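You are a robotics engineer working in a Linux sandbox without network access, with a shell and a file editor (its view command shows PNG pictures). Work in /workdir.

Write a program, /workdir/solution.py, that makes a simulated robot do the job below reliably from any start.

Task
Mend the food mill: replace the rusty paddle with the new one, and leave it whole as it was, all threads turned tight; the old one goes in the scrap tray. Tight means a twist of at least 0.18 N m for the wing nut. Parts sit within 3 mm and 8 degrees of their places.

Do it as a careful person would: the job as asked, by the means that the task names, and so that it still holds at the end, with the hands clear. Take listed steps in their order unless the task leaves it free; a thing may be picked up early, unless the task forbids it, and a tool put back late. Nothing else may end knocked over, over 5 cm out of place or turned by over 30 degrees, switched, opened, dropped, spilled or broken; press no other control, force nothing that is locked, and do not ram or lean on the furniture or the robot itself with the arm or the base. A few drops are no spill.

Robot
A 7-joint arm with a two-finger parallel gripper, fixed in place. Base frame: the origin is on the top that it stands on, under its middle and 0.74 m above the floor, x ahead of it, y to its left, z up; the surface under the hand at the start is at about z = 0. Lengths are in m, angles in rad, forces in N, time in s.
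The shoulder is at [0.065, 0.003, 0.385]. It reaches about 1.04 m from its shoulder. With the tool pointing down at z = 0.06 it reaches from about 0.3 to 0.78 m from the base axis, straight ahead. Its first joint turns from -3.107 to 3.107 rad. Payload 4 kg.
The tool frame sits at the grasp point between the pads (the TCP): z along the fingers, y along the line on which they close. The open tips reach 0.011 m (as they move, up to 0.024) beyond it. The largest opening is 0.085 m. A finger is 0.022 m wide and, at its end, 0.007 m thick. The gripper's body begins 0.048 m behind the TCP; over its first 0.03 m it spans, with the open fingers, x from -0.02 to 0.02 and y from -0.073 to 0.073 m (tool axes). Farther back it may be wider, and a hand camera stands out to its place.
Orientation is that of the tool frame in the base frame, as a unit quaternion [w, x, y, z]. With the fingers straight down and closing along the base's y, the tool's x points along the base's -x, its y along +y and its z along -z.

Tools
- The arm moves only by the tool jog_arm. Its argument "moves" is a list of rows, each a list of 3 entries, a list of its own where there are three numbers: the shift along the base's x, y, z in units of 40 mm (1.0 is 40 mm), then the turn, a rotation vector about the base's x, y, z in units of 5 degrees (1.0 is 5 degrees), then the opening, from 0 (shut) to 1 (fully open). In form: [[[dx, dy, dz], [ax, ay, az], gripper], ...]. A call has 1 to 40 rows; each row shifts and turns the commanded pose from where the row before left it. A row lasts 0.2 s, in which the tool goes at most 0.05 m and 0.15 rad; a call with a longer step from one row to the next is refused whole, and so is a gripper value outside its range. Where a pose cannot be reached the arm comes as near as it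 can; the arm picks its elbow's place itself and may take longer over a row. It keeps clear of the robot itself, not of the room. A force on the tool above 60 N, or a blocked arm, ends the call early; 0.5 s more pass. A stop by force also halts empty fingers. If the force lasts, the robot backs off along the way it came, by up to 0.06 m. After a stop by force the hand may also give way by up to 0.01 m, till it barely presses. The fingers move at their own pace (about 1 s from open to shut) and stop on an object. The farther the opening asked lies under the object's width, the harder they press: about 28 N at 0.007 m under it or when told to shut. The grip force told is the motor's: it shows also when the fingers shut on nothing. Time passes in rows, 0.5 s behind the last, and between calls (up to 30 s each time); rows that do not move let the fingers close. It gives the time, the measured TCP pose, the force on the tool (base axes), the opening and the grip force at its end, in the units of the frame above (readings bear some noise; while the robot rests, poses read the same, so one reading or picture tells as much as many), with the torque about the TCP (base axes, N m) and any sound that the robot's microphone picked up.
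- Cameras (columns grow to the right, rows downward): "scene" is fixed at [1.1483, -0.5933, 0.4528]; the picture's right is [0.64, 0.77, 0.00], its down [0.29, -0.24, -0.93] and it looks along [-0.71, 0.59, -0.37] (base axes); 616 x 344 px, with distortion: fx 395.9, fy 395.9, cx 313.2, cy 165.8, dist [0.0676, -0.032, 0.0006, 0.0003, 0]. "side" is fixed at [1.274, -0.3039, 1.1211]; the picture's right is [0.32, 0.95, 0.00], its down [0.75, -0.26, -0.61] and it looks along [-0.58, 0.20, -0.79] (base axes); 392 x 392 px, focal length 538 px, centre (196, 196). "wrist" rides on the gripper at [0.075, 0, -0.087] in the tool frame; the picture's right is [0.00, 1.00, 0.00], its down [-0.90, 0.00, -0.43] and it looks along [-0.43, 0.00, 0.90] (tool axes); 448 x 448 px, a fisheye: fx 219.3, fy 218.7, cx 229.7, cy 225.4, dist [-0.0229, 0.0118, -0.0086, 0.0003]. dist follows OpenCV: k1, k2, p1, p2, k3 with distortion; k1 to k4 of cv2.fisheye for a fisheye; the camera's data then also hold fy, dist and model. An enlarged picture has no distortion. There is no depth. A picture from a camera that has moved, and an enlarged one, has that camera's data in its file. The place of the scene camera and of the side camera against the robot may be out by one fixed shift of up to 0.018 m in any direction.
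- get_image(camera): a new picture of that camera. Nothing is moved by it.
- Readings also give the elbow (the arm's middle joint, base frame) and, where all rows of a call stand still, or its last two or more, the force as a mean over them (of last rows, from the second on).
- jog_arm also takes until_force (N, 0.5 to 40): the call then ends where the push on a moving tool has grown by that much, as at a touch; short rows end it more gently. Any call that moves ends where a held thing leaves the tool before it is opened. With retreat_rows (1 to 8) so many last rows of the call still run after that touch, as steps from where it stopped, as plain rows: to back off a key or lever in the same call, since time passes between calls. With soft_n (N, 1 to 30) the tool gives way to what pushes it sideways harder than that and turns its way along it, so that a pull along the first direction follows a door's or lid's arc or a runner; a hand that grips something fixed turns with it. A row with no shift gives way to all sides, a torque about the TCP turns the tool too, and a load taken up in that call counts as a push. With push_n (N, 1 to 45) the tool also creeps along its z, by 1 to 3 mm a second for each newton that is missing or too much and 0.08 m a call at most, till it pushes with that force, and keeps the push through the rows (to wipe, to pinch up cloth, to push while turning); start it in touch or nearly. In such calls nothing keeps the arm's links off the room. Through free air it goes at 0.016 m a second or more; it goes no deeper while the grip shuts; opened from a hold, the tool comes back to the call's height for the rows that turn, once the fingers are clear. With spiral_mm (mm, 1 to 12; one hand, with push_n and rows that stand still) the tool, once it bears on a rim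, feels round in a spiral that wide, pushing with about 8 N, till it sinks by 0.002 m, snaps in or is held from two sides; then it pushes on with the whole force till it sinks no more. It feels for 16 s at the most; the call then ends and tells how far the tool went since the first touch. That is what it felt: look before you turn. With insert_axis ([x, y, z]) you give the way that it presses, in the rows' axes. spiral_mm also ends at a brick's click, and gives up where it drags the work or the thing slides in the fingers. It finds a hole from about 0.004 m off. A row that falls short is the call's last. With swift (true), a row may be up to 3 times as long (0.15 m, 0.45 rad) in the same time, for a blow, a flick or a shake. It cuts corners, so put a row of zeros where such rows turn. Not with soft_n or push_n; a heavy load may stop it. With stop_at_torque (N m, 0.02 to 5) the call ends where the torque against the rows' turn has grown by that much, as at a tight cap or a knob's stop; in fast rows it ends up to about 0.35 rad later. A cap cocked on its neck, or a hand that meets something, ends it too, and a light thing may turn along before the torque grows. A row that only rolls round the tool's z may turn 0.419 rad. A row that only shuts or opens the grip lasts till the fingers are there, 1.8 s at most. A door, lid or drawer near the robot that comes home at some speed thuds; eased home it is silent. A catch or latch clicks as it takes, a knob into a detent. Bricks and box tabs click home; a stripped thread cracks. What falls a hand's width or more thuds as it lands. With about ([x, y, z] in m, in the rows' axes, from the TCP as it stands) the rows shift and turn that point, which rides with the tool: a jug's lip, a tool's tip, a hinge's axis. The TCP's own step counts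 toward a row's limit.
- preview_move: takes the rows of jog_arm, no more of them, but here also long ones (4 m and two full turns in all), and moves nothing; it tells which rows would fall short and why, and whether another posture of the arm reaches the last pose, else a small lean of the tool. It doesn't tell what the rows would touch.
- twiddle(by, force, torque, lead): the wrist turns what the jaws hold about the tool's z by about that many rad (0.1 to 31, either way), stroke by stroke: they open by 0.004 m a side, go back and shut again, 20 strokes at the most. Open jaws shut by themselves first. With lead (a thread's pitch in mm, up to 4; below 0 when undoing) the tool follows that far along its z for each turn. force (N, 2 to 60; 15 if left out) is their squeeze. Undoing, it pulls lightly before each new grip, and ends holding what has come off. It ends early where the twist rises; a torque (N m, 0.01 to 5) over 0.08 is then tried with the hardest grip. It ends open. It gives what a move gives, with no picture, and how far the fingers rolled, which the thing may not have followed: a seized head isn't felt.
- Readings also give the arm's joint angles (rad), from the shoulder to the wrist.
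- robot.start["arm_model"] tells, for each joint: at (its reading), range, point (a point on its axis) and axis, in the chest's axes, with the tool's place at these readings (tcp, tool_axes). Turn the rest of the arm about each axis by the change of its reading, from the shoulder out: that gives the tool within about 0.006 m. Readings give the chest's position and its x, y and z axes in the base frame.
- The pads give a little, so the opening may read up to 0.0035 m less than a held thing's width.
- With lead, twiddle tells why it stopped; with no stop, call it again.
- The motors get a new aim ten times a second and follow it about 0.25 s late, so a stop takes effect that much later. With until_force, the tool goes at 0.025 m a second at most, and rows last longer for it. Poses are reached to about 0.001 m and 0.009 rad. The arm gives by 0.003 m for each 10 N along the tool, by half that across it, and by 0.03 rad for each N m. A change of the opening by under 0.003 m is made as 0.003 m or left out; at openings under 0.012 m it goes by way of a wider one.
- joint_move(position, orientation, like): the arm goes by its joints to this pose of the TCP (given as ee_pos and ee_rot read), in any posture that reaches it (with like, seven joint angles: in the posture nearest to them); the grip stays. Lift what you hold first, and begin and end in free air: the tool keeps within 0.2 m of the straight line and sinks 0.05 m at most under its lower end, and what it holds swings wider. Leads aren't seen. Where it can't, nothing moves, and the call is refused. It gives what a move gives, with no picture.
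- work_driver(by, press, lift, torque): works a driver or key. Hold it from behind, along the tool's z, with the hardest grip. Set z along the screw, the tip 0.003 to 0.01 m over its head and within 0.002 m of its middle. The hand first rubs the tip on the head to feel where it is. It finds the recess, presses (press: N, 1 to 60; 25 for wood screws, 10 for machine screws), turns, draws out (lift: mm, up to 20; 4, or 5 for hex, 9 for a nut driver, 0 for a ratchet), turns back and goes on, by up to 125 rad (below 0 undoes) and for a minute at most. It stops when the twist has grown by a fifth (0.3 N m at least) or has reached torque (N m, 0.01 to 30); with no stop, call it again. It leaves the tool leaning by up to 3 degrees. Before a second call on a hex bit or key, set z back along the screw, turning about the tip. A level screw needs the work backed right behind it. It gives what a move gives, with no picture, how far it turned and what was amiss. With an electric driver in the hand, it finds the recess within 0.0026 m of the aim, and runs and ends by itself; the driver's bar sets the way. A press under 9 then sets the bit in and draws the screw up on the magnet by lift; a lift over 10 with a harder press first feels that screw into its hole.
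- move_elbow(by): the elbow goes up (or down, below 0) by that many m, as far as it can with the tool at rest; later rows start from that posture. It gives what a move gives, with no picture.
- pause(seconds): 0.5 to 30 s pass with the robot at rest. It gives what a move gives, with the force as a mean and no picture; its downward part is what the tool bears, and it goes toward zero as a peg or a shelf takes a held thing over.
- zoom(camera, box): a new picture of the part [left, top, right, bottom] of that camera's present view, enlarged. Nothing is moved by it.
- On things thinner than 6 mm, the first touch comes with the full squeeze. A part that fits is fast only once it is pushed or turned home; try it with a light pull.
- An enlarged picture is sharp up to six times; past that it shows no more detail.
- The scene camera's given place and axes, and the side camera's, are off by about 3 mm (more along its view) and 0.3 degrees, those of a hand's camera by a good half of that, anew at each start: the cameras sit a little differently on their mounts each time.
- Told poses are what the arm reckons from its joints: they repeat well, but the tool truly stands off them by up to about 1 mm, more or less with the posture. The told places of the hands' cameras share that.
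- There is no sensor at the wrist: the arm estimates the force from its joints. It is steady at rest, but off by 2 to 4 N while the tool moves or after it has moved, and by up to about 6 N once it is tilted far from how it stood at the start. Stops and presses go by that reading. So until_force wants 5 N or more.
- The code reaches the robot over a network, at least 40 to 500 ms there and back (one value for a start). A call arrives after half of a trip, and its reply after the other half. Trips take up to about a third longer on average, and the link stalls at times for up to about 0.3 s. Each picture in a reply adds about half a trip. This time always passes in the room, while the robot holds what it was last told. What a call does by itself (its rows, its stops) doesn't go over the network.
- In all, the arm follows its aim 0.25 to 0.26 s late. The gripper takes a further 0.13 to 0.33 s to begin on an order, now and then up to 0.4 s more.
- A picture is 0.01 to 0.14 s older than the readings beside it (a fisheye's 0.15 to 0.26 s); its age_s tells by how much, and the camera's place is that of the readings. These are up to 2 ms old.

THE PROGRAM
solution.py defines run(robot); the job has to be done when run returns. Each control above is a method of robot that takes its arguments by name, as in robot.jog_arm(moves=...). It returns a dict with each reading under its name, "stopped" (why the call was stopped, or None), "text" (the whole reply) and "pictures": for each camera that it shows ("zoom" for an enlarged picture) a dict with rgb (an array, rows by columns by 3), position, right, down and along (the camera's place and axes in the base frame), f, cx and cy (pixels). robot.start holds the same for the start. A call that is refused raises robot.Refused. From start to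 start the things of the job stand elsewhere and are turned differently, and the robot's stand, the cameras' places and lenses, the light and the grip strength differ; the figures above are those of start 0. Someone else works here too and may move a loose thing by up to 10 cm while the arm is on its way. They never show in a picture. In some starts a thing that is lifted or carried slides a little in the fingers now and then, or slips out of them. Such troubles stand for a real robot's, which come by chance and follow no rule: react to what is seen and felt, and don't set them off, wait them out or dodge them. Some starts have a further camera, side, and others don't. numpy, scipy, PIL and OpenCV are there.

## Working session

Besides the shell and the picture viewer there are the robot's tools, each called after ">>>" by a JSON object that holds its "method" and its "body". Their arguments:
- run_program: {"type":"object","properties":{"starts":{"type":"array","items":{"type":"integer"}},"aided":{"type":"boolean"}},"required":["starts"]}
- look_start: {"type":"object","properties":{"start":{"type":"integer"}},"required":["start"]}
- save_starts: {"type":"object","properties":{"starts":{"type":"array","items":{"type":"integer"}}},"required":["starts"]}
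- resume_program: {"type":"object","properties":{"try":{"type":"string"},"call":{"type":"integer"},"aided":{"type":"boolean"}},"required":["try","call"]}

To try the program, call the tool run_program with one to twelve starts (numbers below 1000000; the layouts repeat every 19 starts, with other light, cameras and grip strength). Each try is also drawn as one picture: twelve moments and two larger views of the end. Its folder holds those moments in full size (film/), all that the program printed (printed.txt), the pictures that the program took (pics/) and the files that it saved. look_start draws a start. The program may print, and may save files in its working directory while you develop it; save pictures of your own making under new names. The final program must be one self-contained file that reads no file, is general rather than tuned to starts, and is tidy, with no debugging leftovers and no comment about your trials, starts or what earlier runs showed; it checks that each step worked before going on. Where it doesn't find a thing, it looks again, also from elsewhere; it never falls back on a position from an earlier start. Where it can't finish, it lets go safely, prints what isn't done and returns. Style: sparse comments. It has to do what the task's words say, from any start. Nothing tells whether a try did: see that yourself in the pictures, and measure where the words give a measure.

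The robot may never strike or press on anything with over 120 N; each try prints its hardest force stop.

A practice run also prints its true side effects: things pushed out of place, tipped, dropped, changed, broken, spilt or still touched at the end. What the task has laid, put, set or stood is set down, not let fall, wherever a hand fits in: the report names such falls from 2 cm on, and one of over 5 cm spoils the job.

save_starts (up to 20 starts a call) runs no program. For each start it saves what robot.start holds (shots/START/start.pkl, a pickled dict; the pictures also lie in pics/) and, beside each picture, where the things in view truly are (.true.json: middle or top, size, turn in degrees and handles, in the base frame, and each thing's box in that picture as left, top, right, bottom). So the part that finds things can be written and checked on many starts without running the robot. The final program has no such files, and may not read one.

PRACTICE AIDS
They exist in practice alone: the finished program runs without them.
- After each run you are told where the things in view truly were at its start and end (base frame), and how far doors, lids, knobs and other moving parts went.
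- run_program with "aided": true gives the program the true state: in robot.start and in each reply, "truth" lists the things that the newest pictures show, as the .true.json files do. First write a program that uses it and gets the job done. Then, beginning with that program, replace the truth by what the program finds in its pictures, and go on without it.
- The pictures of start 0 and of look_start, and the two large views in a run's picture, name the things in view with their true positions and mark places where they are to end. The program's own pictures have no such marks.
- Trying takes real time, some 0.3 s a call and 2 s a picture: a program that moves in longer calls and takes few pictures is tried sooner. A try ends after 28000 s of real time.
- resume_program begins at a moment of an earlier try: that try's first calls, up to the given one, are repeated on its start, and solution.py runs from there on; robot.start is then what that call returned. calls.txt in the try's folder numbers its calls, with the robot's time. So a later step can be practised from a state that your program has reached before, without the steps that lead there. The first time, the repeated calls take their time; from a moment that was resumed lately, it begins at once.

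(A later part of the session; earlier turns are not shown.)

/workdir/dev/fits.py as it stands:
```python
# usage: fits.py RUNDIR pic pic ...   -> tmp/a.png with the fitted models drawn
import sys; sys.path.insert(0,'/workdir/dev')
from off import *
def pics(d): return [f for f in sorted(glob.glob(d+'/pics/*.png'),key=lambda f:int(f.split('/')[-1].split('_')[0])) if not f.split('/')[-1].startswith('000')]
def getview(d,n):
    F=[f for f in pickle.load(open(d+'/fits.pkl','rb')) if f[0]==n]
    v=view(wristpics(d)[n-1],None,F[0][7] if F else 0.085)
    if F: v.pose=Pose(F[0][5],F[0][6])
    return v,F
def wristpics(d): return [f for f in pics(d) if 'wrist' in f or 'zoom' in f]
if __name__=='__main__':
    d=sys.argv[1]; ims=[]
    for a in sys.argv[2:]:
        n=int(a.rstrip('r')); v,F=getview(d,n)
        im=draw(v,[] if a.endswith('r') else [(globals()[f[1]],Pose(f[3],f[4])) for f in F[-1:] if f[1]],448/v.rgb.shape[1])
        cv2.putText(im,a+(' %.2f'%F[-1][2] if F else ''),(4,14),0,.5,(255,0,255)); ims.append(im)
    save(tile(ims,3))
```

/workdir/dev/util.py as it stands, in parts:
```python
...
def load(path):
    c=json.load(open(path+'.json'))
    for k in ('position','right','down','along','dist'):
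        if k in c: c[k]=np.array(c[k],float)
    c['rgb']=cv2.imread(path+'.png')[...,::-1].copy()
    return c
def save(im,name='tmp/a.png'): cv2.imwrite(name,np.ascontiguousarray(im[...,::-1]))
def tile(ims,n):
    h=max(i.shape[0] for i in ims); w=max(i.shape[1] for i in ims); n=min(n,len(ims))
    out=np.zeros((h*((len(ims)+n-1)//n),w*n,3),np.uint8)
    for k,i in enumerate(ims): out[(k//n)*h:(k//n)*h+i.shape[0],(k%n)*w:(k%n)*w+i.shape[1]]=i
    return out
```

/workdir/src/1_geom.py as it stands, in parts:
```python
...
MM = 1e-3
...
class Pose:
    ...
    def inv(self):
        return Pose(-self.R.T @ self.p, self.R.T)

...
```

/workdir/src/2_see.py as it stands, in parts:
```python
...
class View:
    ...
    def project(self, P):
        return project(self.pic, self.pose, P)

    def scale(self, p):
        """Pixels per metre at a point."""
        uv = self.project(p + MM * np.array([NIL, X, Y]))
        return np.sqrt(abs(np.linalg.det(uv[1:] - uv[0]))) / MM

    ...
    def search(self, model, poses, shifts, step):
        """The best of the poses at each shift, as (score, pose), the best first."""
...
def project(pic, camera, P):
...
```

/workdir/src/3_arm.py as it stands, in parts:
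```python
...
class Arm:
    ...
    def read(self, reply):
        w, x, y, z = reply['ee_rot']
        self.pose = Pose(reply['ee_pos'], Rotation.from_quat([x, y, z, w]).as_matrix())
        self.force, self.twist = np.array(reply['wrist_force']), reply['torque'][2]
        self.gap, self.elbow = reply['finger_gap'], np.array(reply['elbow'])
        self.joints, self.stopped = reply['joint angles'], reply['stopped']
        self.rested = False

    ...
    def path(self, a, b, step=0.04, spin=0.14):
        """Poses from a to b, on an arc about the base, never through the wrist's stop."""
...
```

>>> {"method": "run_program", "body": {"starts": [16,13]}}

```text
start 16: the program ran to its end; ended at 35 s after 30 calls; force stops 0; side effects: none; picture: runs/018_start16/film.png
truly, at the start (base frame, m): new paddle middle [0.325, 0.528, 0.042], turned -24.0 degrees; red bridge middle [0.45, 0.31, 0.103], turned 180.0 degrees; mill crank middle [0.435, 0.336, 0.135], turned 120.0 degrees; wing nut middle [0.548, 0.31, 0.118], turned 180.0 degrees; wing nut middle [0.352, 0.31, 0.118], turned 180.0 degrees; rusty paddle middle [0.45, 0.31, 0.086], turned 120.0 degrees; scrap top [0.71, 0.31, 0.004], turned 180.0 degrees
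truly, at the end (base frame, m): new paddle middle [0.325, 0.528, 0.042], turned -24.0 degrees; red bridge middle [0.45, 0.31, 0.103], turned 180.0 degrees; mill crank middle [0.435, 0.336, 0.135], turned 120.0 degrees; wing nut middle [0.548, 0.31, 0.118], turned 180.0 degrees; wing nut middle [0.352, 0.31, 0.118], turned 180.0 degrees; rusty paddle middle [0.45, 0.31, 0.086], turned 120.0 degrees; scrap top [0.71, 0.31, 0.004], turned 180.0 degrees; leaflet middle [0.581, -0.029, 0.133], turned -174.0 degrees
start [ 75.1   0.1 -86.8] [-19.97 -19.95  88.36] [ 1.48  0.38 -0.09  1.5   0.04  1.26  1.56] [0.08 0.15 0.78]
moved True None [ 1.49  0.4   0.12  1.51 -0.05  1.24  0.04] [ 78.8 163.1 772. ]
  jog  [ 75.27   0.26 -87.02] [-19.9  -20.04  88.29] [132.4 454.8 359.3] [145.2 529.  446.3] ['stopped', 'taken']
  jog  [ 75.26   0.25 -86.92] [-19.88 -20.05  88.35] [132.4 454.7 359.5] [145.1 528.9 446.4] 
moved True None [ 1.38  0.38  0.16  1.47 -0.06  1.3   0.06] [ 94.9 152.9 774.7]
  jog  [ 75.32   0.07 -86.72] [-20.03 -20.03  88.36] [193.4 439.7 380. ] [215.8 511.4 466.9] 
  jog  [ 75.25   0.3  -86.81] [-19.92 -20.05  88.35] [193.4 439.7 379.8] [215.9 511.4 466.7] 
moved True None [ 1.3   0.37  0.25  1.42 -0.09  1.36  0.09] [105.9 146.8 776.9]
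  jog  [ 75.37  -0.12 -86.87] [-19.91 -20.01  88.27] [253.1 417.4 400. ] [284.4 485.8 487. ] 
  jog  [ 75.41  -0.03 -86.97] [-19.91 -20.    88.26] [252.9 417.5 399.9] [284.3 485.9 487. ] 
moved True None [ 1.2   0.36  0.29  1.38 -0.1   1.42  0.1 ] [120.1 138.  777.9]
  jog  [ 75.4    0.21 -87.04] [-20.   -20.06  88.33] [307.7 387.2 419.6] [348.1 450.5 506.9] 
  jog  [ 75.26   0.18 -87.04] [-19.99 -20.06  88.33] [307.8 387.3 419.6] [348.1 450.5 506.9] 
1.2 0.5 0.42 True None miss [-0.78  0.38 -0.1 ] [ 1.32  0.46  0.2   1.22 -0.09  1.47  0.07] [112.  180.  761.2]
1.4 0.5 0.42 True None miss [-0.38  0.18 -0.2 ] [ 1.49  0.46  0.15  1.22 -0.07  1.47  0.05] [ 81.  185.9 762. ]
1.6 0.5 0.42 True None miss [-0.5   0.51 -0.3 ] [ 1.63  0.46  0.06  1.21 -0.03  1.47  0.02] [ 53.9 187.  762.2]
1.8 0.5 0.42 True None miss [-0.5  -0.02 -0.9 ] [ 1.68  0.47 -0.2   1.21  0.09  1.47 -0.07] [ 44.  190.  759.9]
2.0 0.5 0.42 True None miss [-0.23  0.15 -0.2 ] [ 1.72  0.51 -0.5   1.2   0.24  1.49 -0.18] [ 37.  201.9 753. ]
1.6 0.4 0.32 True None miss [-0.22  0.17 -0.6 ] [ 1.27  0.34 -0.43  1.77  0.16  1.06 -0.16] [106.9 131.8 782. ]
1.6 0.34 0.32 True None miss [ 0.13  0.34 -0.7 ] [ 1.22  0.21 -0.45  1.95  0.11  1.01 -0.12] [ 96.   78.9 796.9]
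1.3 0.34 0.32 True None miss [ 0.35 -0.01 -0.6 ] [ 1.02  0.2  -0.33  1.95  0.07  1.   -0.08] [107.9  66.  797.8]
1.0 0.34 0.32 True None miss [-0.   0.3 -0.1] [ 0.83  0.19 -0.2   1.96  0.04  1.   -0.05] [115.9  53.  798.9]
0.5 0.3 0.32 True None miss [-0.37 -0.73 -0.4 ] [ 0.52  0.09  0.02  2.07 -0.    0.98  0.01] [ 96.   14.  804.1]

start 13: the program ran to its end; ended at 38 s after 30 calls; force stops 0; side effects: none; picture: runs/018_start13/film.png
truly, at the start (base frame, m): new paddle middle [0.038, 0.823, 0.042], turned 167.0 degrees; red bridge middle [0.16, 0.6, 0.103], turned 90.0 degrees; mill crank middle [0.185, 0.615, 0.135], turned 30.0 degrees; wing nut middle [0.16, 0.502, 0.118], turned 90.0 degrees; wing nut middle [0.16, 0.698, 0.118], turned 90.0 degrees; rusty paddle middle [0.16, 0.6, 0.086], turned 30.0 degrees; scrap top [0.195, 0.41, 0.004], turned -133.0 degrees; leaflet middle [-0.129, 0.49, 0.133], turned 102.0 degrees; scrap tray middle [0.195, 0.41, 0.011], turned -133.0 degrees
truly, at the end (base frame, m): new paddle middle [0.038, 0.823, 0.042], turned 167.0 degrees; red bridge middle [0.16, 0.6, 0.103], turned 90.0 degrees; mill crank middle [0.185, 0.615, 0.135], turned 30.0 degrees; wing nut middle [0.16, 0.502, 0.118], turned 90.0 degrees; wing nut middle [0.16, 0.698, 0.118], turned 90.0 degrees; rusty paddle middle [0.16, 0.6, 0.086], turned 30.0 degrees; scrap top [0.195, 0.41, 0.004], turned -133.0 degrees; scrap tray middle [0.195, 0.41, 0.011], turned -133.0 degrees
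start [ 75.1  -0.4 -87.1] [-19.93 -19.93  88.3 ] [ 1.71  0.44 -0.13  1.51  0.06  1.2   1.29] [0.04 0.18 0.77]
moved True None [ 1.58  0.4  -0.02  1.51  0.01  1.23 -0.  ] [ 64.1 163.1 773. ]
  jog  [ 74.71   0.1  -87.1 ] [-19.84 -19.96  88.29] [ 46.9 459.8 359.6] [ 44.8 534.6 446.6] ['stopped', 'taken']
  jog  [ 74.7   0.2 -87.2] [-19.85 -19.97  88.28] [ 46.8 459.8 359.4] [ 44.8 534.6 446.5] 
moved True None [ 1.42  0.38  0.04  1.47 -0.02  1.29  0.02] [ 89.1 153.8 775. ]
  jog  [ 75.02   0.26 -87.39] [-19.88 -20.13  88.29] [138.7 452.9 379.3] [151.4 526.7 466.8] 
  jog  [ 75.15   0.33 -87.19] [-19.98 -20.14  88.38] [138.6 452.9 379.4] [151.4 526.7 466.8] 
moved True None [ 1.26  0.37  0.1   1.42 -0.04  1.35  0.04] [111.1 142.9 776.9]
  jog  [ 74.74   0.14 -86.69] [-19.96 -20.02  88.32] [226.9 428.4 400.3] [254.  497.8 487.2] 
  jog  [ 74.78   0.23 -86.79] [-19.97 -20.03  88.32] [226.8 428.4 400.2] [254.  497.8 487.2] 
moved True None [ 1.11  0.36  0.17  1.37 -0.06  1.42  0.06] [131.1 131.1 777.9]
  jog  [ 75.06   0.09 -87.04] [-20.01 -20.11  88.26] [308.8 386.8 420.4] [349.2 449.7 507.7] 
  jog  [ 74.88   0.15 -87.27] [-19.98 -19.99  88.27] [308.7 386.9 420.3] [349.2 449.7 507.7] 
1.2 0.5 0.42 True None miss [ 0.22  0.18 -0.5 ] [ 1.25  0.46  0.08  1.21 -0.04  1.47  0.03] [125.1 176.9 761.2]
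1.4 0.5 0.42 True None miss [ 0.32  0.08 -0.1 ] [ 1.42  0.46  0.04  1.21 -0.02  1.47  0.01] [ 93.9 185.  761. ]
1.6 0.5 0.42 True None miss [0.1  0.41 0.  ] [ 1.57  0.47 -0.05  1.2   0.02  1.47 -0.01] [ 65.9 188.9 761.1]
1.8 0.5 0.42 True None miss [0.1  0.08 0.  ] [ 1.72  0.47 -0.13  1.2   0.06  1.47 -0.04] [ 38.  189.1 760. ]
2.0 0.5 0.42 True None miss [ 0.37 -0.25  0.3 ] [ 1.71  0.51 -0.5   1.2   0.24  1.49 -0.18] [ 36.8 202.  753.9]
1.6 0.4 0.32 True None miss [ 0.38  0.47 -0.2 ] [ 1.3   0.34 -0.39  1.77  0.15  1.06 -0.14] [103.  130.8 782.1]
1.6 0.34 0.32 True None miss [ 0.63 -0.06 -0.3 ] [ 1.24  0.21 -0.41  1.95  0.1   1.01 -0.1 ] [ 93.1  78.  797. ]
1.3 0.34 0.32 True None miss [ 0.95 -0.21 -0.1 ] [ 1.05  0.2  -0.29  1.95  0.06  1.   -0.06] [105.   66.8 797.8]
1.0 0.34 0.32 True None miss [ 0.8  0.5 -0.6] [ 0.86  0.19 -0.16  1.95  0.03  1.   -0.03] [116.1  56.1 798. ]
0.5 0.3 0.32 True None miss [ 0.23  0.37 -0.5 ] [ 0.55  0.09  0.06  2.07 -0.    0.98  0.01] [ 95.1  15.1 804. ]
```

```bash
cd /workdir
python - <<'E'
import sys; sys.path.insert(0,'dev')
from fits import *
ims=[]
for s,k in ((8,3),(11,0),(2,0),(5,0)):
    d=f'runs/017_start{s}'
    F=[f for f in pickle.load(open(d+'/fits.pkl','rb')) if f[1]=='SHAFT']
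    f=F[k]; v,_=getview(d,f[0]); pose=Pose(f[3],f[4])
    # rectify onto plane z=128
    g=np.arange(-11,11,0.05)*MM
    P=pose@np.stack([*np.meshgrid(g,-g),np.full((len(g),len(g)),0.084)],-1)
    uv=v.project(P).astype(np.float32)
    im=cv2.remap(v.rgb,uv[...,0],uv[...,1],cv2.INTER_CUBIC).clip(0,255).astype(np.uint8)
    for t in range(-10,11):
        im[220+t*20 if t<11 else 0,:6]=(255,0,255); im[:6,220+t*20]=(255,0,255)
    print(s,f[2],(pose.inv()@v.pose.p)*1000,v.scale(pose.p+.084*Z)/1000)
    ims.append(im)
save(tile(ims,4))
E
```

```text
8 0.5185454972246233 [  1.73319865   1.97425712 239.68831641] 7.584333539219922
11 0.48456078427757404 [  2.27200884   1.80760252 240.61097667] 7.635785872844019
2 0.3704762431203409 [  2.92472902   1.20321155 239.97119283] 7.761352712480314
5 0.5362119252764463 [ -1.39786477  -0.99316511 246.28462337] 7.198458887160798
```

View /workdir/tmp/a.png

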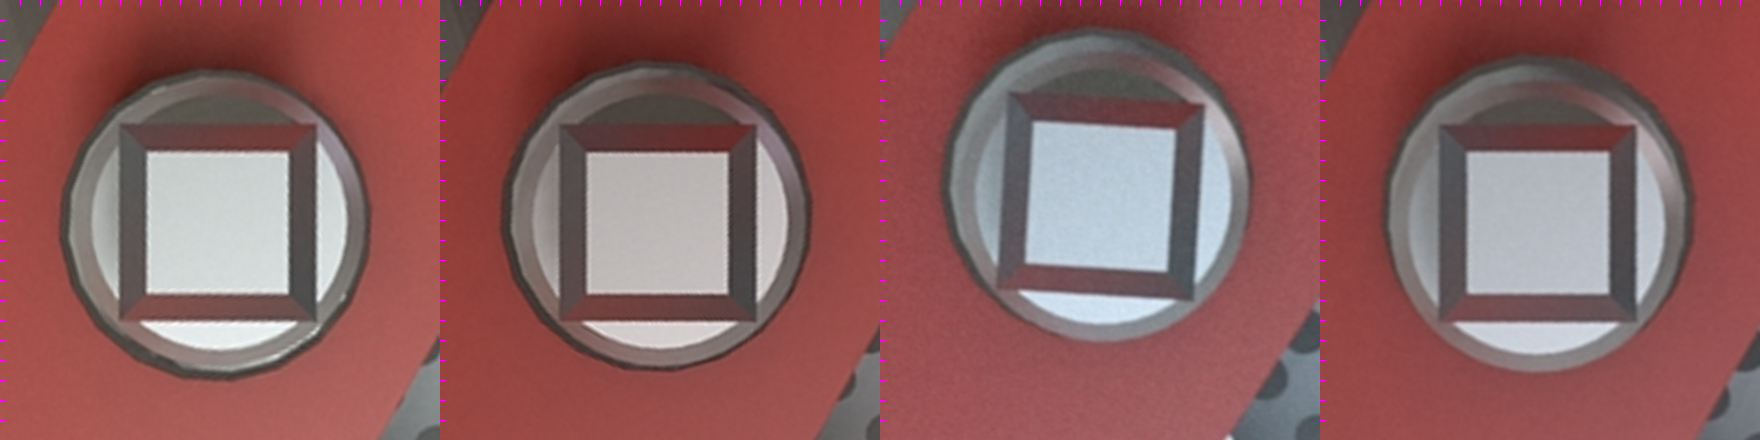

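```bash
cd /workdir && python - <<'E'
import glob,re,numpy as np
np.set_printoptions(suppress=True,linewidth=200,precision=2)
for d in sorted(glob.glob('runs/017_start*'),key=lambda s:int(s.split('start')[-1])):
    L=open(d+'/log.txt').read().split('\n'); o=[]; part=None; seats=[]
    for i,l in enumerate(L):
        m=re.search(r'> bring (.*)',l)
        if m: part=m.group(1).split()[-1]
        if '> lift' in l and part=='crank':
            for k in L[i:i+4]:
                m=re.search(r'hold (\[.*?\]) axis (\[.*?\])',k)
                if m: o.append(m.group(1)+m.group(2)); break
        if '> seat' in l:
            n=0
            for k in L[i+1:]:
                if '> release' in k or '> regrip' in k or '!' in k: break
                n+='until_force' in k
            seats.append(part[0]+str(n))
    print(d[-7:],' '.join(o),'|',' '.join(seats))
E
python dev/fits.py runs/017_start8 308 311 314 175 172 169
```

```text
_start1 [25.19  0.82 25.11][-4.3  0.2] | c1 n1 n1 b1 p1 p1 b1 n1
_start2 [25.27  0.04 25.99][-4.3 -0.1] [24.61 -0.24 25.54][-0.3  0.1] | c1 n1 n1 b1 p1 p1 b1 n1 n4 n1 c1
_start3 [25.32 -0.31 24.53][-5.1  0.2] [25.6  -0.23 25.21][-1.3  0.1] | c1 n1 n1 b1 p1 p1 b1 n5 n1 c1
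_start4 [-24.43  -0.39  25.35][ 4.5 -0.1] | c1 n1
_start5 [24.67 -0.2  25.05][-4.8 -0.2] [24.89 -0.09 24.51][-2.  -0.4] | c1 n1 n1 b1 p1 p1 b1 n3 n1 c1
_start6 [24.85 -0.03 25.52][-4.4  0.4] [23.01  0.34 27.28][-0.3 -0.2] | c1 n1 n1 b1 p1 p1 b1 n1 n1 n1 n1 n9 c1
_start7 [23.58 -0.43 25.67][-4.1 -0.1] [23.22 -0.15 26.31][0.3 0.2] | c1 n1 n1 b1 p1 p1 b1 n1 n1 c1
_start8 [24.24  0.69 25.87][-4.   0.1] [26.15  0.67 24.17][-2.8 -0.2] | c1 n1 n1 b1 p1 p1 b1 n1 n1 c12 c1
start10 [24.38  0.22 24.93][-4.3 -0.1] [24.23  0.23 25.92][-0.6 -0.2] | c1 n1 n1 b1 p1 p1 b1 n1 n1 c1
start11 [24.46  0.32 25.27][-4.   0.2] | c1 n1 n1 b1 p1 p1 b1 n1 n1
start12  | 
start16  | 
```

View /workdir/tmp/a.png

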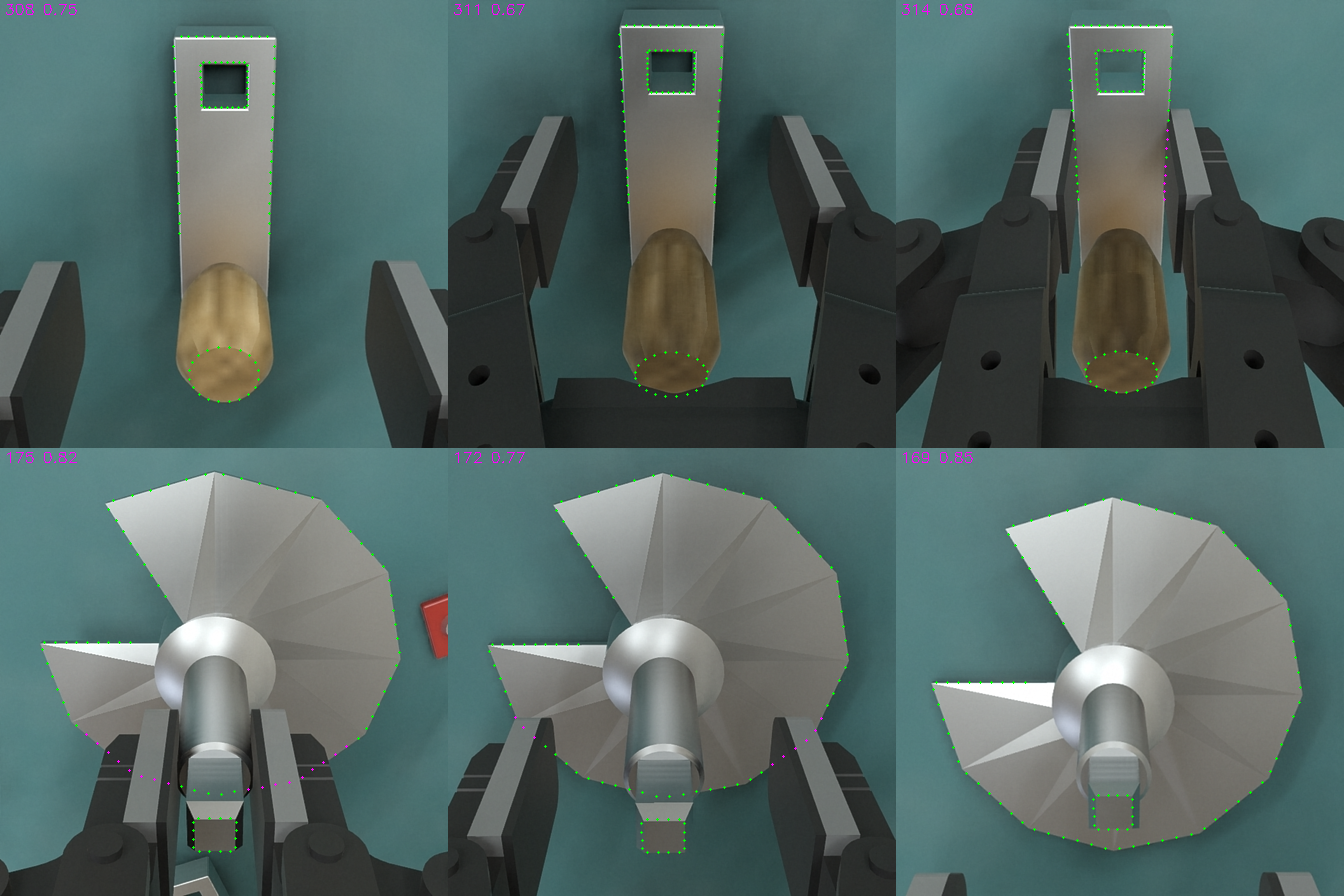

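```bash
cd /workdir && for s in 2 3 6; do echo == $s; awk '/> screw/{f=1} /> regrip/{f=0} f{print}' runs/017_start$s/log.txt | grep -E "screw|hold|until|settled" | sed -E 's/\| stopped in row ([0-9]+).*/r\1/; s/jog_arm //; s/\[ *[0-9]+ +[0-9.]+\]//' | cut -c1-120; done
```

```text
== 2
 > screw first wing nut
   hold [ 1.41 -0.05 25.63] axis [-0.2  0.2] yaw 0.1 gap 16.8
   settled [0.16 0.31 0.37] [-0.17  0.11 -0.15] at (503.5,5.0,144.6 y140.9 t0.3) roll 140
     {'until_force': 6} n 6 [504.1   5.1 140.1] F [1.1 1.4 1.2] T 0.13 gap 16.8 r5
 > screw second wing nut
   hold [ 1.02  0.   28.7 ] axis [-0.2 -0.2] yaw 156.6 gap 14.8
   settled [-0.12 -0.58  0.6 ] [-0.03  0.03 -0.32] at (641.6,-133.6,147.7 y103.7 t0.3) roll 117
     {'until_force': 6} n 6 [ 642.2 -133.3  145.3] F [ 2.4 -2.   0.2] T 0.08 gap 14.4 r6
     {'until_force': 9} n 5 [ 642.2 -133.3  145.2] F [ 0.7 -1.6  0.8] T 0.08 gap 14.4 r5
   hold [ 0.97  0.02 31.08] axis [-0.3 -0.5] yaw 127.7 gap 14.4
   settled [-0.23 -0.13 -0.28] [-0.2   0.14  0.25] at (641.3,-133.6,150.1 y74.8 t0.6) roll 88
     {'until_force': 6} n 6 [ 642.3 -132.9  150.1] F [-1.9  1.6  3.8] T -0.06 gap 4.0 r4
     {'until_force': 9} n 6 [ 642.3 -132.9  150.1] F [-1.5 -0.5  0.3] T -0.04 gap 4.0 r5
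 ! screw Lost the second wing nut is not in the fingers
   settled [-0.56  0.73 -0.48] [0.25 0.05 0.19] at (642.1,-131.0,167.9 y75.1 t0.0) roll 88
     {'until_force': 9} n 6 [ 642.1 -130.6  143.3] F [-0.7 -1.8  1.5] T 0.11 gap 46.0 |  | 
   settled [ 0.24  0.53 -0.08] [ 0.03 -0.41  0.19] at (642.1,-131.0,143.9 y75.1 t0.0) roll 88
 > unscrew second wing nut
 > screw second wing nut
   hold [ 0.8   0.   26.26] axis [0.  0.1] yaw -179.7 gap 16.8
   settled [ 0.34  0.02 -0.05] [-0.14  0.2  -0.02] at (641.8,-133.4,145.3 y127.5 t0.1) roll 140
     {'until_force': 6} n 6 [ 642.2 -133.   141.2] F [ 0.4 -1.   0.6] T 0.2 gap 16.4 r6
== 3
 > screw first wing nut
   hold [ 1.16 -0.11 24.59] axis [0.2 0.5] yaw -180.0 gap 17.1
   settled [-0.04  0.01  0.01] [-0.09 -0.01 -0.11] at (433.0,-66.5,143.6 y130.1 t0.5) roll 140
     {'until_force': 6} n 6 [433.6 -66.6 139.9] F [-0.6 -0.1 -0.9] T 0.2 gap 16.8 r5
     {'until_force': 9} n 4 [433.6 -66.6 139.9] F [-0.7 -0.2 -0.8] T 0.21 gap 16.8 r4
   hold [ 2.17 -0.12 25.18] axis [0.1 0.5] yaw -172.9 gap 16.8
   settled [-0.18 -0.02 -0.27] [-0.07 -0.1  -0.25] at (433.9,-67.1,144.2 y137.1 t0.5) roll 147
     {'until_force': 6} n 6 [434.2 -66.9 140.9] F [-0.9 -0.8 -1.3] T 0.12 gap 15.7 r4
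     {'until_force': 9} n 4 [434.3 -66.8 140.9] F [-0.9 -1.4 -1.7] T 0.03 gap 15.7 r4
   hold [ 2.77 -0.12 26.46] axis [0.  0.7] yaw -157.0 gap 15.7
   settled [0.17 0.13 0.14] [-0.05  0.13 -0.13] at (435.9,-66.9,145.5 y153.1 t0.7) roll 163
     {'until_force': 6} n 6 [434.8 -66.6 141.3] F [-0.7  0.  -2.3] T 0.03 gap 15.1 r4
 > screw second wing nut
   hold [ 0.54 -0.1  24.73] axis [0.1 0.5] yaw 180.0 gap 16.8
   settled [-0.19  0.07  0.47] [-0.2  -0.37 -0.  ] at (571.0,-204.9,143.7 y118.2 t0.5) roll 140
     {'until_force': 6} n 6 [ 571.1 -204.3  140. ] F [-0.2 -0.8 -3.6] T 0.25 gap 16.5 r4
== 6
 > screw first wing nut
 ! screw Lost it slipped out of the fingers
   settled [-0.28  0.27  0.23] [ 0.1  -0.05 -0.18] at (417.2,-175.1,50.5 y-49.3 t0.0) roll -23
     {'until_force': 9} n 6 [ 417.2 -175.2   26.9] F [1.3 0.1 1.6] T 0.03 gap 46.0 |  | 
   settled [ 0.22 -0.23  0.43] [ 0.1  -0.05 -0.18] at (417.2,-175.1,26.5 y-49.3 t0.0) roll -23
   hold [ 0.51  0.08 26.28] axis [-0.1  0.1] yaw 179.9 gap 16.8
 > screw first wing nut
   hold [ 0.57  0.07 26.24] axis [-0.2  0.1] yaw 179.9 gap 16.8
   settled [ 0.31 -0.12 -0.45] [-0.12  0.02 -0.06] at (574.1,-135.6,145.2 y125.1 t0.2) roll 140
     {'until_force': 6} n 6 [ 574.8 -135.6  141.1] F [2.8 1.5 1.3] T -0.04 gap 16.3 r6
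 > screw second wing nut
   hold [ 1.07  0.14 25.94] axis [ 0.1 -0.5] yaw 0.1 gap 16.8
   settled [ 0.27 -0.65  0.16] [-0.25 -0.18 -0.04] at (713.0,-274.6,144.9 y117.4 t0.7) roll 140
     {'until_force': 6} n 6 [ 713.2 -274.7  140.7] F [1.3 2.1 2. ] T 0.01 gap 16.8 r5
 > screw second wing nut
   hold [ 0.44  0.08 27.84] axis [ 0.1 -0. ] yaw 158.3 gap 15.2
   settled [ 0.38 -0.6   0.07] [-0.13 -0.03 -0.02] at (712.4,-274.1,146.8 y95.5 t0.1) roll 118
     {'until_force': 6} n 6 [ 713.3 -274.4  142.7] F [0.5 0.4 2.1] T 0.02 gap 14.7 r6
 > screw second wing nut
   hold [-0.    0.08 22.9 ] axis [-0.1 -0.1] yaw -157.4 gap 16.3
   settled [-0.3   0.87  0.1 ] [-0.43  0.1   0.18] at (712.5,-273.6,141.9 y-40.2 t0.1) roll -17
     {'until_force': 6} n 6 [ 712.7 -273.5  139.4] F [ 1.6 -1.   0.3] T 0.02 gap 16.1 r5
     {'until_force': 9} n 5 [ 712.7 -273.5  139.4] F [ 1.2 -0.7  0.4] T 0.0 gap 16.1 r5
   hold [ 0.58  0.07 24.65] axis [0.1 0.3] yaw -156.8 gap 16.1
   settled [-0.17  0.94  0.25] [ 0.09 -0.    0.02] at (712.1,-273.0,143.6 y-39.5 t0.3) roll -17
     {'until_force': 6} n 6 [ 712.2 -273.4  140.5] F [ 2.  -0.3  2.1] T 0.0 gap 15.6 r5
     {'until_force': 9} n 4 [ 712.2 -273.4  140.5] F [2.1 0.  1.9] T 0.02 gap 15.6 r4
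   hold [ 1.04  0.04 26.1 ] axis [0.2 0.3] yaw -127.0 gap 15.6
   settled [ 0.13  0.22 -0.49] [-0.02  0.03  0.03] at (712.6,-273.2,145.1 y-9.8 t0.3) roll 13
     {'until_force': 6} n 6 [ 712.3 -273.7  141.9] F [1.8 0.2 0. ] T 0.02 gap 15.2 r3
     {'until_force': 9} n 4 [ 712.3 -273.7  141.9] F [1.4 0.1 0.3] T 0.04 gap 15.2 r4
   hold [ 0.93  0.08 27.19] axis [0.  0.4] yaw -157.3 gap 15.2
   settled [ 0.2  -0.34 -0.29] [ 0.22 -0.33 -0.25] at (710.7,-272.8,146.2 y-40.0 t0.4) roll -17
     {'until_force': 6} n 6 [ 711.9 -272.8  143.2] F [ 1.3 -0.5  0.9] T -0.11 gap 14.7 r6
     {'until_force': 9} n 5 [ 711.9 -272.8  143.2] F [ 1.1 -0.6  1.1] T -0.11 gap 14.7 r5
   hold [ 1.1   0.07 29.37] axis [0.8 0.4] yaw -126.4 gap 14.7
   settled [-0.09  0.2  -0.25] [ 0.1   0.09 -0.26] at (711.0,-271.9,148.4 y-9.1 t0.9) roll 14
     {'until_force': 6} n 6 [ 711.2 -273.4  144.6] F [-1.2 -1.6  1.2] T 0.09 gap 14.5 r5
```

```bash
cd /workdir && awk '/> screw second/{c++} c==1{print}' runs/017_start6/log.txt | sed -E 's/\| stopped in row ([0-9]+): (.{20}).*/r\1 \2/; s/jog_arm //; s/\[ *([0-9]+) +[0-9.]+\]/\1/' | cut -c1-140 | awk 'NR<24 || NR>88' | head -75
```

```text
861 > screw second wing nut
862 > seat 
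865   match NUT 0.78 (712.9,-273.0,130.8 y117.3 t1.2) pic 307
865   hold [ 1.07  0.14 25.94] axis [ 0.1 -0.5] yaw 0.1 gap 16.8
871   settled [ 0.27 -0.65  0.16] [-0.25 -0.18 -0.04] at (713.0,-274.6,144.9 y117.4 t0.7) roll 140
872     {'until_force': 6} n 6 [ 713.2 -274.7  140.7] F [1.3 2.1 2. ] T 0.01 gap 16.8 r5 the force on the too
873 > regrip second wing nut
874   grip 46 gap 46.5 F [1.7 0.6 1.6] T -0.2 j [-0.3   1.26  0.43  0.56 -0.43  1.37 -2.48]
876   settled [-0.24 -0.01 -0.1 ] [ 0.01 -0.11  0.14] at (712.4,-273.6,136.5 y7.2 t0.0) roll 30
881   match NUT 0.78 (712.7,-274.1,113.9 y-172.3 t0.1) pic 310
882   grip 0 gap 17.7 F [ 2.6 -1.6  0.6] T 0.04 j [-0.52  1.31 -0.61  0.52  0.59  1.4   0.36]
883     {'stop_at_torque': 0.55} n 11 [ 713.8 -273.4  136.2] F [5.4 0.9 0.9] T -0.05 gap 17.7 |  | 
883 > regrip second wing nut
884   grip 46 gap 46.5 F [2.6 0.9 1.2] T 0.01 j [-0.47  1.28 -0.32  0.52  0.32  1.36 -1.66]
889   settled [-0.04  0.09  0.45] [0.1  0.06 0.06] at (712.4,-273.6,135.9 y67.3 t0.0) roll 90
891   match NUT 0.83 (713.0,-274.0,114.1 y-112.0 t0.2) pic 311
892   grip 0 gap 17.7 F [ 3.4 -0.5  0.2] T 0.05 j [-0.55  1.35 -0.82  0.5   0.8   1.44  1.36]
893     {'stop_at_torque': 0.55} n 16 [ 712.8 -274.1  136. ] F [ 4.6 -0.4  0.2] T 0.11 gap 17.7 |  | 
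893 > regrip second wing nut
894   grip 46 gap 46.5 F [ 1.  -0.2  0.2] T -0.03 j [-0.49  1.29 -0.45  0.53  0.44  1.37 -1.7 ]
898   settled [ 0.06 -0.61  0.8 ] [-0.1  -0.06 -0.26] at (712.4,-273.6,136.1 y67.3 t0.0) roll 90
904   match NUT 0.83 (713.0,-274.0,113.5 y-111.0 t0.2) pic 314
905   grip 0 gap 17.3 F [ 5.1 -0.9  1. ] T -0.07 j [-0.56  1.34 -0.82  0.52  0.8   1.43  1.35]
1016   grip 0 gap 16.8 F [3.  1.4 1.3] T -0.14 j [-0.56  1.36 -0.85  0.51  0.83  1.44 -1.48]
1016 > unscrew second wing nut
1017 > regrip second wing nut
1018   grip 46 gap 46.5 F [1.6 1.2 0.1] T -0.09 j [-0.58  1.4  -1.08  0.5   1.07  1.5   1.31]
1020   settled [-0.04  0.39  0.8 ] [-0.16  0.03  0.34] at (712.4,-273.6,133.5 y-112.8 t0.0) roll -90
1025   match NUT 0.86 (712.5,-273.7,108.9 y42.4 t0.1) pic 348
1026   grip 0 gap 15.6 F [ 3.  -0.1  1.3] T -0.18 j [-0.22  1.31  0.81  0.56 -0.78  1.44 -1.35]
1027 > regrip second wing nut
1028   grip 46 gap 46.5 F [ 2.7  0.3 -0.8] T 0.1 j [-0.51  1.31 -0.56  0.51  0.55  1.39  1.42]
1030   settled [-0.14  0.39  0.3 ] [-0.03 -0.16  0.41] at (712.4,-273.6,133.5 y-112.7 t0.0) roll -90
1035   match NUT 0.81 (712.4,-273.5,109.5 y44.3 t0.1) pic 351
1036   grip 0 gap 16.1 F [ 4.1 -1.1  1.2] T -0.1 j [-0.23  1.3   0.75  0.56 -0.73  1.42 -1.35]
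1037 > regrip second wing nut
1038   grip 46 gap 46.0 F [2.6 0.7 0.7] T 0.0 j [-0.52  1.32 -0.63  0.52  0.61  1.4   1.41]
1040   settled [-0.14  0.39  0.9 ] [-0.1  -0.06  0.31] at (712.4,-273.6,133.5 y-112.7 t0.0) roll -90
1045   match NUT 0.83 (712.5,-273.6,109.9 y44.5 t0.1) pic 354
1046   grip 0 gap 16.1 F [ 4.1 -1.5  0.9] T -0.01 j [-0.25  1.29  0.65  0.56 -0.63  1.4  -1.38]
1047 > regrip second wing nut
1048   grip 46 gap 46.0 F [1.9 1.6 1. ] T -0.23 j [-0.53  1.32 -0.64  0.52  0.63  1.4   1.4 ]
1050   settled [0.26 0.19 0.5 ] [-0.1  -0.06  0.31] at (712.4,-273.6,133.5 y-112.7 t0.0) roll -90
1055   match NUT 0.83 (712.4,-273.7,110.5 y44.8 t0.0) pic 357
1056   grip 0 gap 16.1 F [2.8 0.3 0.8] T 0.07 j [-0.24  1.29  0.69  0.56 -0.67  1.41 -1.37]
1057 > regrip second wing nut
1058   grip 46 gap 46.0 F [3.2 0.5 1. ] T -0.2 j [-0.53  1.32 -0.66  0.52  0.65  1.41  1.4 ]
1060   settled [-0.24 -0.01  0.59] [ 0.16 -0.03  0.47] at (712.4,-273.6,133.5 y-112.7 t0.0) roll -90
1065   match NUT 0.81 (712.6,-273.6,111.2 y44.8 t0.0) pic 360
1066   grip 0 gap 16.1 F [ 3.7 -2.2  1. ] T -0.04 j [-0.24  1.3   0.72  0.55 -0.7   1.42 -1.36]
1067 > regrip second wing nut
1068   grip 46 gap 46.0 F [2.4 1.9 1.1] T -0.16 j [-0.53  1.33 -0.67  0.51  0.66  1.41  1.4 ]
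1070   settled [0.16 0.49 0.49] [-0.03 -0.16  0.41] at (712.4,-273.6,134.2 y-112.7 t0.0) roll -90
1075   match NUT 0.80 (712.2,-273.4,111.4 y44.9 t0.1) pic 363
1076   grip 0 gap 16.1 F [ 3.4 -0.9  0.9] T -0.08 j [-0.24  1.3   0.72  0.56 -0.7   1.42 -1.36]
1077 > regrip second wing nut
1078   grip 46 gap 46.0 F [1.1 0.6 0.8] T -0.04 j [-0.53  1.33 -0.68  0.51  0.66  1.41  1.4 ]
1080   settled [-0.24 -0.01  0.25] [ 0.06 -0.1   0.41] at (712.4,-273.6,134.4 y-112.7 t0.0) roll -90
1085   match NUT 0.83 (712.6,-273.5,112.3 y45.0 t0.0) pic 366
1086   grip 0 gap 16.3 F [ 3.5 -1.7  0.6] T -0.16 j [-0.25  1.29  0.67  0.55 -0.65  1.41 -1.38]
1087 > regrip second wing nut
1088   grip 46 gap 46.5 F [1.4 0.4 0.3] T -0.12 j [-0.52  1.31 -0.61  0.52  0.6   1.4   1.41]
1090   settled [-0.04  0.49  0.81] [-0.1  -0.06  0.31] at (712.4,-273.6,135.3 y-112.7 t0.0) roll -90
1095   match NUT 0.83 (712.5,-273.6,112.5 y44.8 t0.1) pic 369
1096   grip 0 gap 16.1 F [ 3.8 -1.4  1. ] T -0.18 j [-0.24  1.29  0.7   0.56 -0.68  1.41 -1.37]
1099 > regrip second wing nut
1100   grip 46 gap 46.0 F [0.  0.2 0.6] T -0.03 j [-0.53  1.32 -0.65  0.52  0.63  1.4   1.4 ]
1103   settled [ 0.06 -0.01  0.37] [0.   0.   0.06] at (712.4,-273.6,135.5 y-112.7 t0.0) roll -90
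1109   match NUT 0.83 (712.6,-273.6,113.2 y44.9 t0.0) pic 372
1110   grip 0 gap 16.1 F [ 3.3 -1.   1.6] T -0.13 j [-0.24  1.3   0.73  0.55 -0.71  1.43 -1.37]
1113 > regrip second wing nut
1114   grip 46 gap 46.5 F [0.7 0.6 0.1] T 0.0 j [-0.53  1.32 -0.68  0.52  0.66  1.41  1.4 ]
1117   settled [0.16 0.59 0.11] [-0.38  0.16  0.06] at (712.4,-273.6,136.2 y-112.7 t0.0) roll -90
1123   match NUT 0.82 (712.5,-273.6,113.4 y45.2 t0.0) pic 375
1124   grip 0 gap 16.3 F [ 3.3 -1.2  0. ] T 0.15 j [-0.25  1.29  0.68  0.55 -0.65  1.42 -1.39]
```

```bash
cd /workdir && awk '/> screw second/{c++} c==1{print}' runs/017_start6/log.txt | sed -E 's/\| stopped in row ([0-9]+): (.{20}).*/r\1 \2/; s/jog_arm //; s/\[ *([0-9]+) +[0-9.]+\]/\1/' | cut -c1-130 | awk 'NR>=66 && NR<=88' | grep -v settled; echo; grep -h -A3 "stop_at_torque.*stopped" runs/017_start{2,3,5,7,8,10,11}/log.txt | grep -E "T " | sed -E 's/.*(T [-0-9.]+).*/\1/' | tr '\n' ' '; echo; for s in 1 2 3 5 6 7 8 10 11; do grep -B1 -E "> (bring|study|take)" runs/017_start$s/log.txt | grep "match NUT" | grep -E ",10[89]\.[0-9] " | sed -E 's/.*,(10[89]\.[0-9]) .*/\1/' | tr '\n' ' '; echo; done
```

```text
972     {'stop_at_torque': 0.55} n 16 [ 712.7 -274.8  133.4] F [ 2.5 -2.7  1. ] T -0.05 gap 16.1 |  | 
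972 > regrip second wing nut
973   grip 46 gap 46.0 F [2.8 1.3 0.8] T -0.18 j [-0.54  1.33 -0.7   0.52  0.69  1.41 -1.76]
980   match NUT 0.81 (712.9,-273.9,109.7 y-90.0 t0.2) pic 335
981   grip 0 gap 16.1 F [ 3.4 -0.7  1.5] T -0.05 j [-0.58  1.39 -1.03  0.52  1.    1.47  1.32]
982     {'stop_at_torque': 0.55} n 16 [ 713.2 -273.7  133.4] F [ 3.9 -1.4  0.6] T 0.4 gap 16.3 |  | 
982 > regrip second wing nut
983   grip 46 gap 46.5 F [1.6 0.  0.4] T -0.06 j [-0.54  1.34 -0.75  0.5   0.73  1.43 -1.76]
986   match NUT 0.83 (712.9,-273.9,109.2 y-84.8 t0.3) pic 336
987   grip 0 gap 16.1 F [ 3.5 -1.3  0.5] T 0.17 j [-0.58  1.39 -1.04  0.52  1.03  1.48  1.31]
988     {'stop_at_torque': 0.55} n 32 [ 712.8 -274.3  133.9] F [1.7 0.9 1.9] T -0.06 gap 16.1 r3 the torque grew by t
989     {} n 1 [ 712.9 -274.2  133.9] F [ 2.  -0.1  0.3] T 0.03 gap 16.1 |  | 
990     {} n 1 [ 713.  -274.1  134. ] F [ 2.5 -0.7  0.6] T 0.45 gap 16.3 |  | 
991   grip 46 gap 46.5 F [ 2.1 -0.3  1.1] T -0.18 j [-0.58  1.39 -1.05  0.52  1.04  1.48  1.1 ]
997   match NUT 0.81 (713.0,-274.2,109.4 y84.7 t0.3) pic 339
998 > take second wing nut
1004   match NUT 0.79 (712.6,-274.1,109.4 y84.8 t0.2) pic 342
1006     {'until_force': 9} n 6 [ 712.8 -273.8  135.6] F [0.9 1.3 1.5] T 0.05 gap 46.5 |  | 
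1015   match NUT 0.71 (712.7,-274.1,109.1 y84.8 t0.3) pic 345

T 0.15 T 0.64 T 0.06 T 0.82 T 0.14 T 0.63 T 0.02 T 0.82 T -0.01 T 0.55 T 0.04 T 0.68 T 0.03 T 0.7 T 0.01 T 0.81 T 0.13 T 0.4 T 0.44 T 0.67 T -0.09 T 0.18 T 0.26 T 0.34 T 0.11 T 0.59 T 0.09 T 0.69 T 0.3 T 0.68 T 0.01 T 0.82 T -0.01 T 0.49 T 0.63 T 0.1 T 0.19 T 0.71 T 0.13 T 0.82 T -0.01 T 0.41 T 0.63 T 0.02 T 0.39 T 0.78 T -0.05 T 0.93 T -0.04 T 0.46 T 0.51 T 0.36 T 0.16 T 0.7 T 0.22 T 0.84 
108.3 108.2 108.9 
108.3 108.3 108.7 108.6 
108.2 108.1 108.3 108.4 
108.2 108.2 108.4 108.5 
108.2 108.2 108.7 109.4 109.1 108.9 
108.2 108.2 108.4 108.6 
108.3 108.3 108.7 108.7 
108.0 108.2 108.3 
108.0 108.0 108.6 108.4 
```

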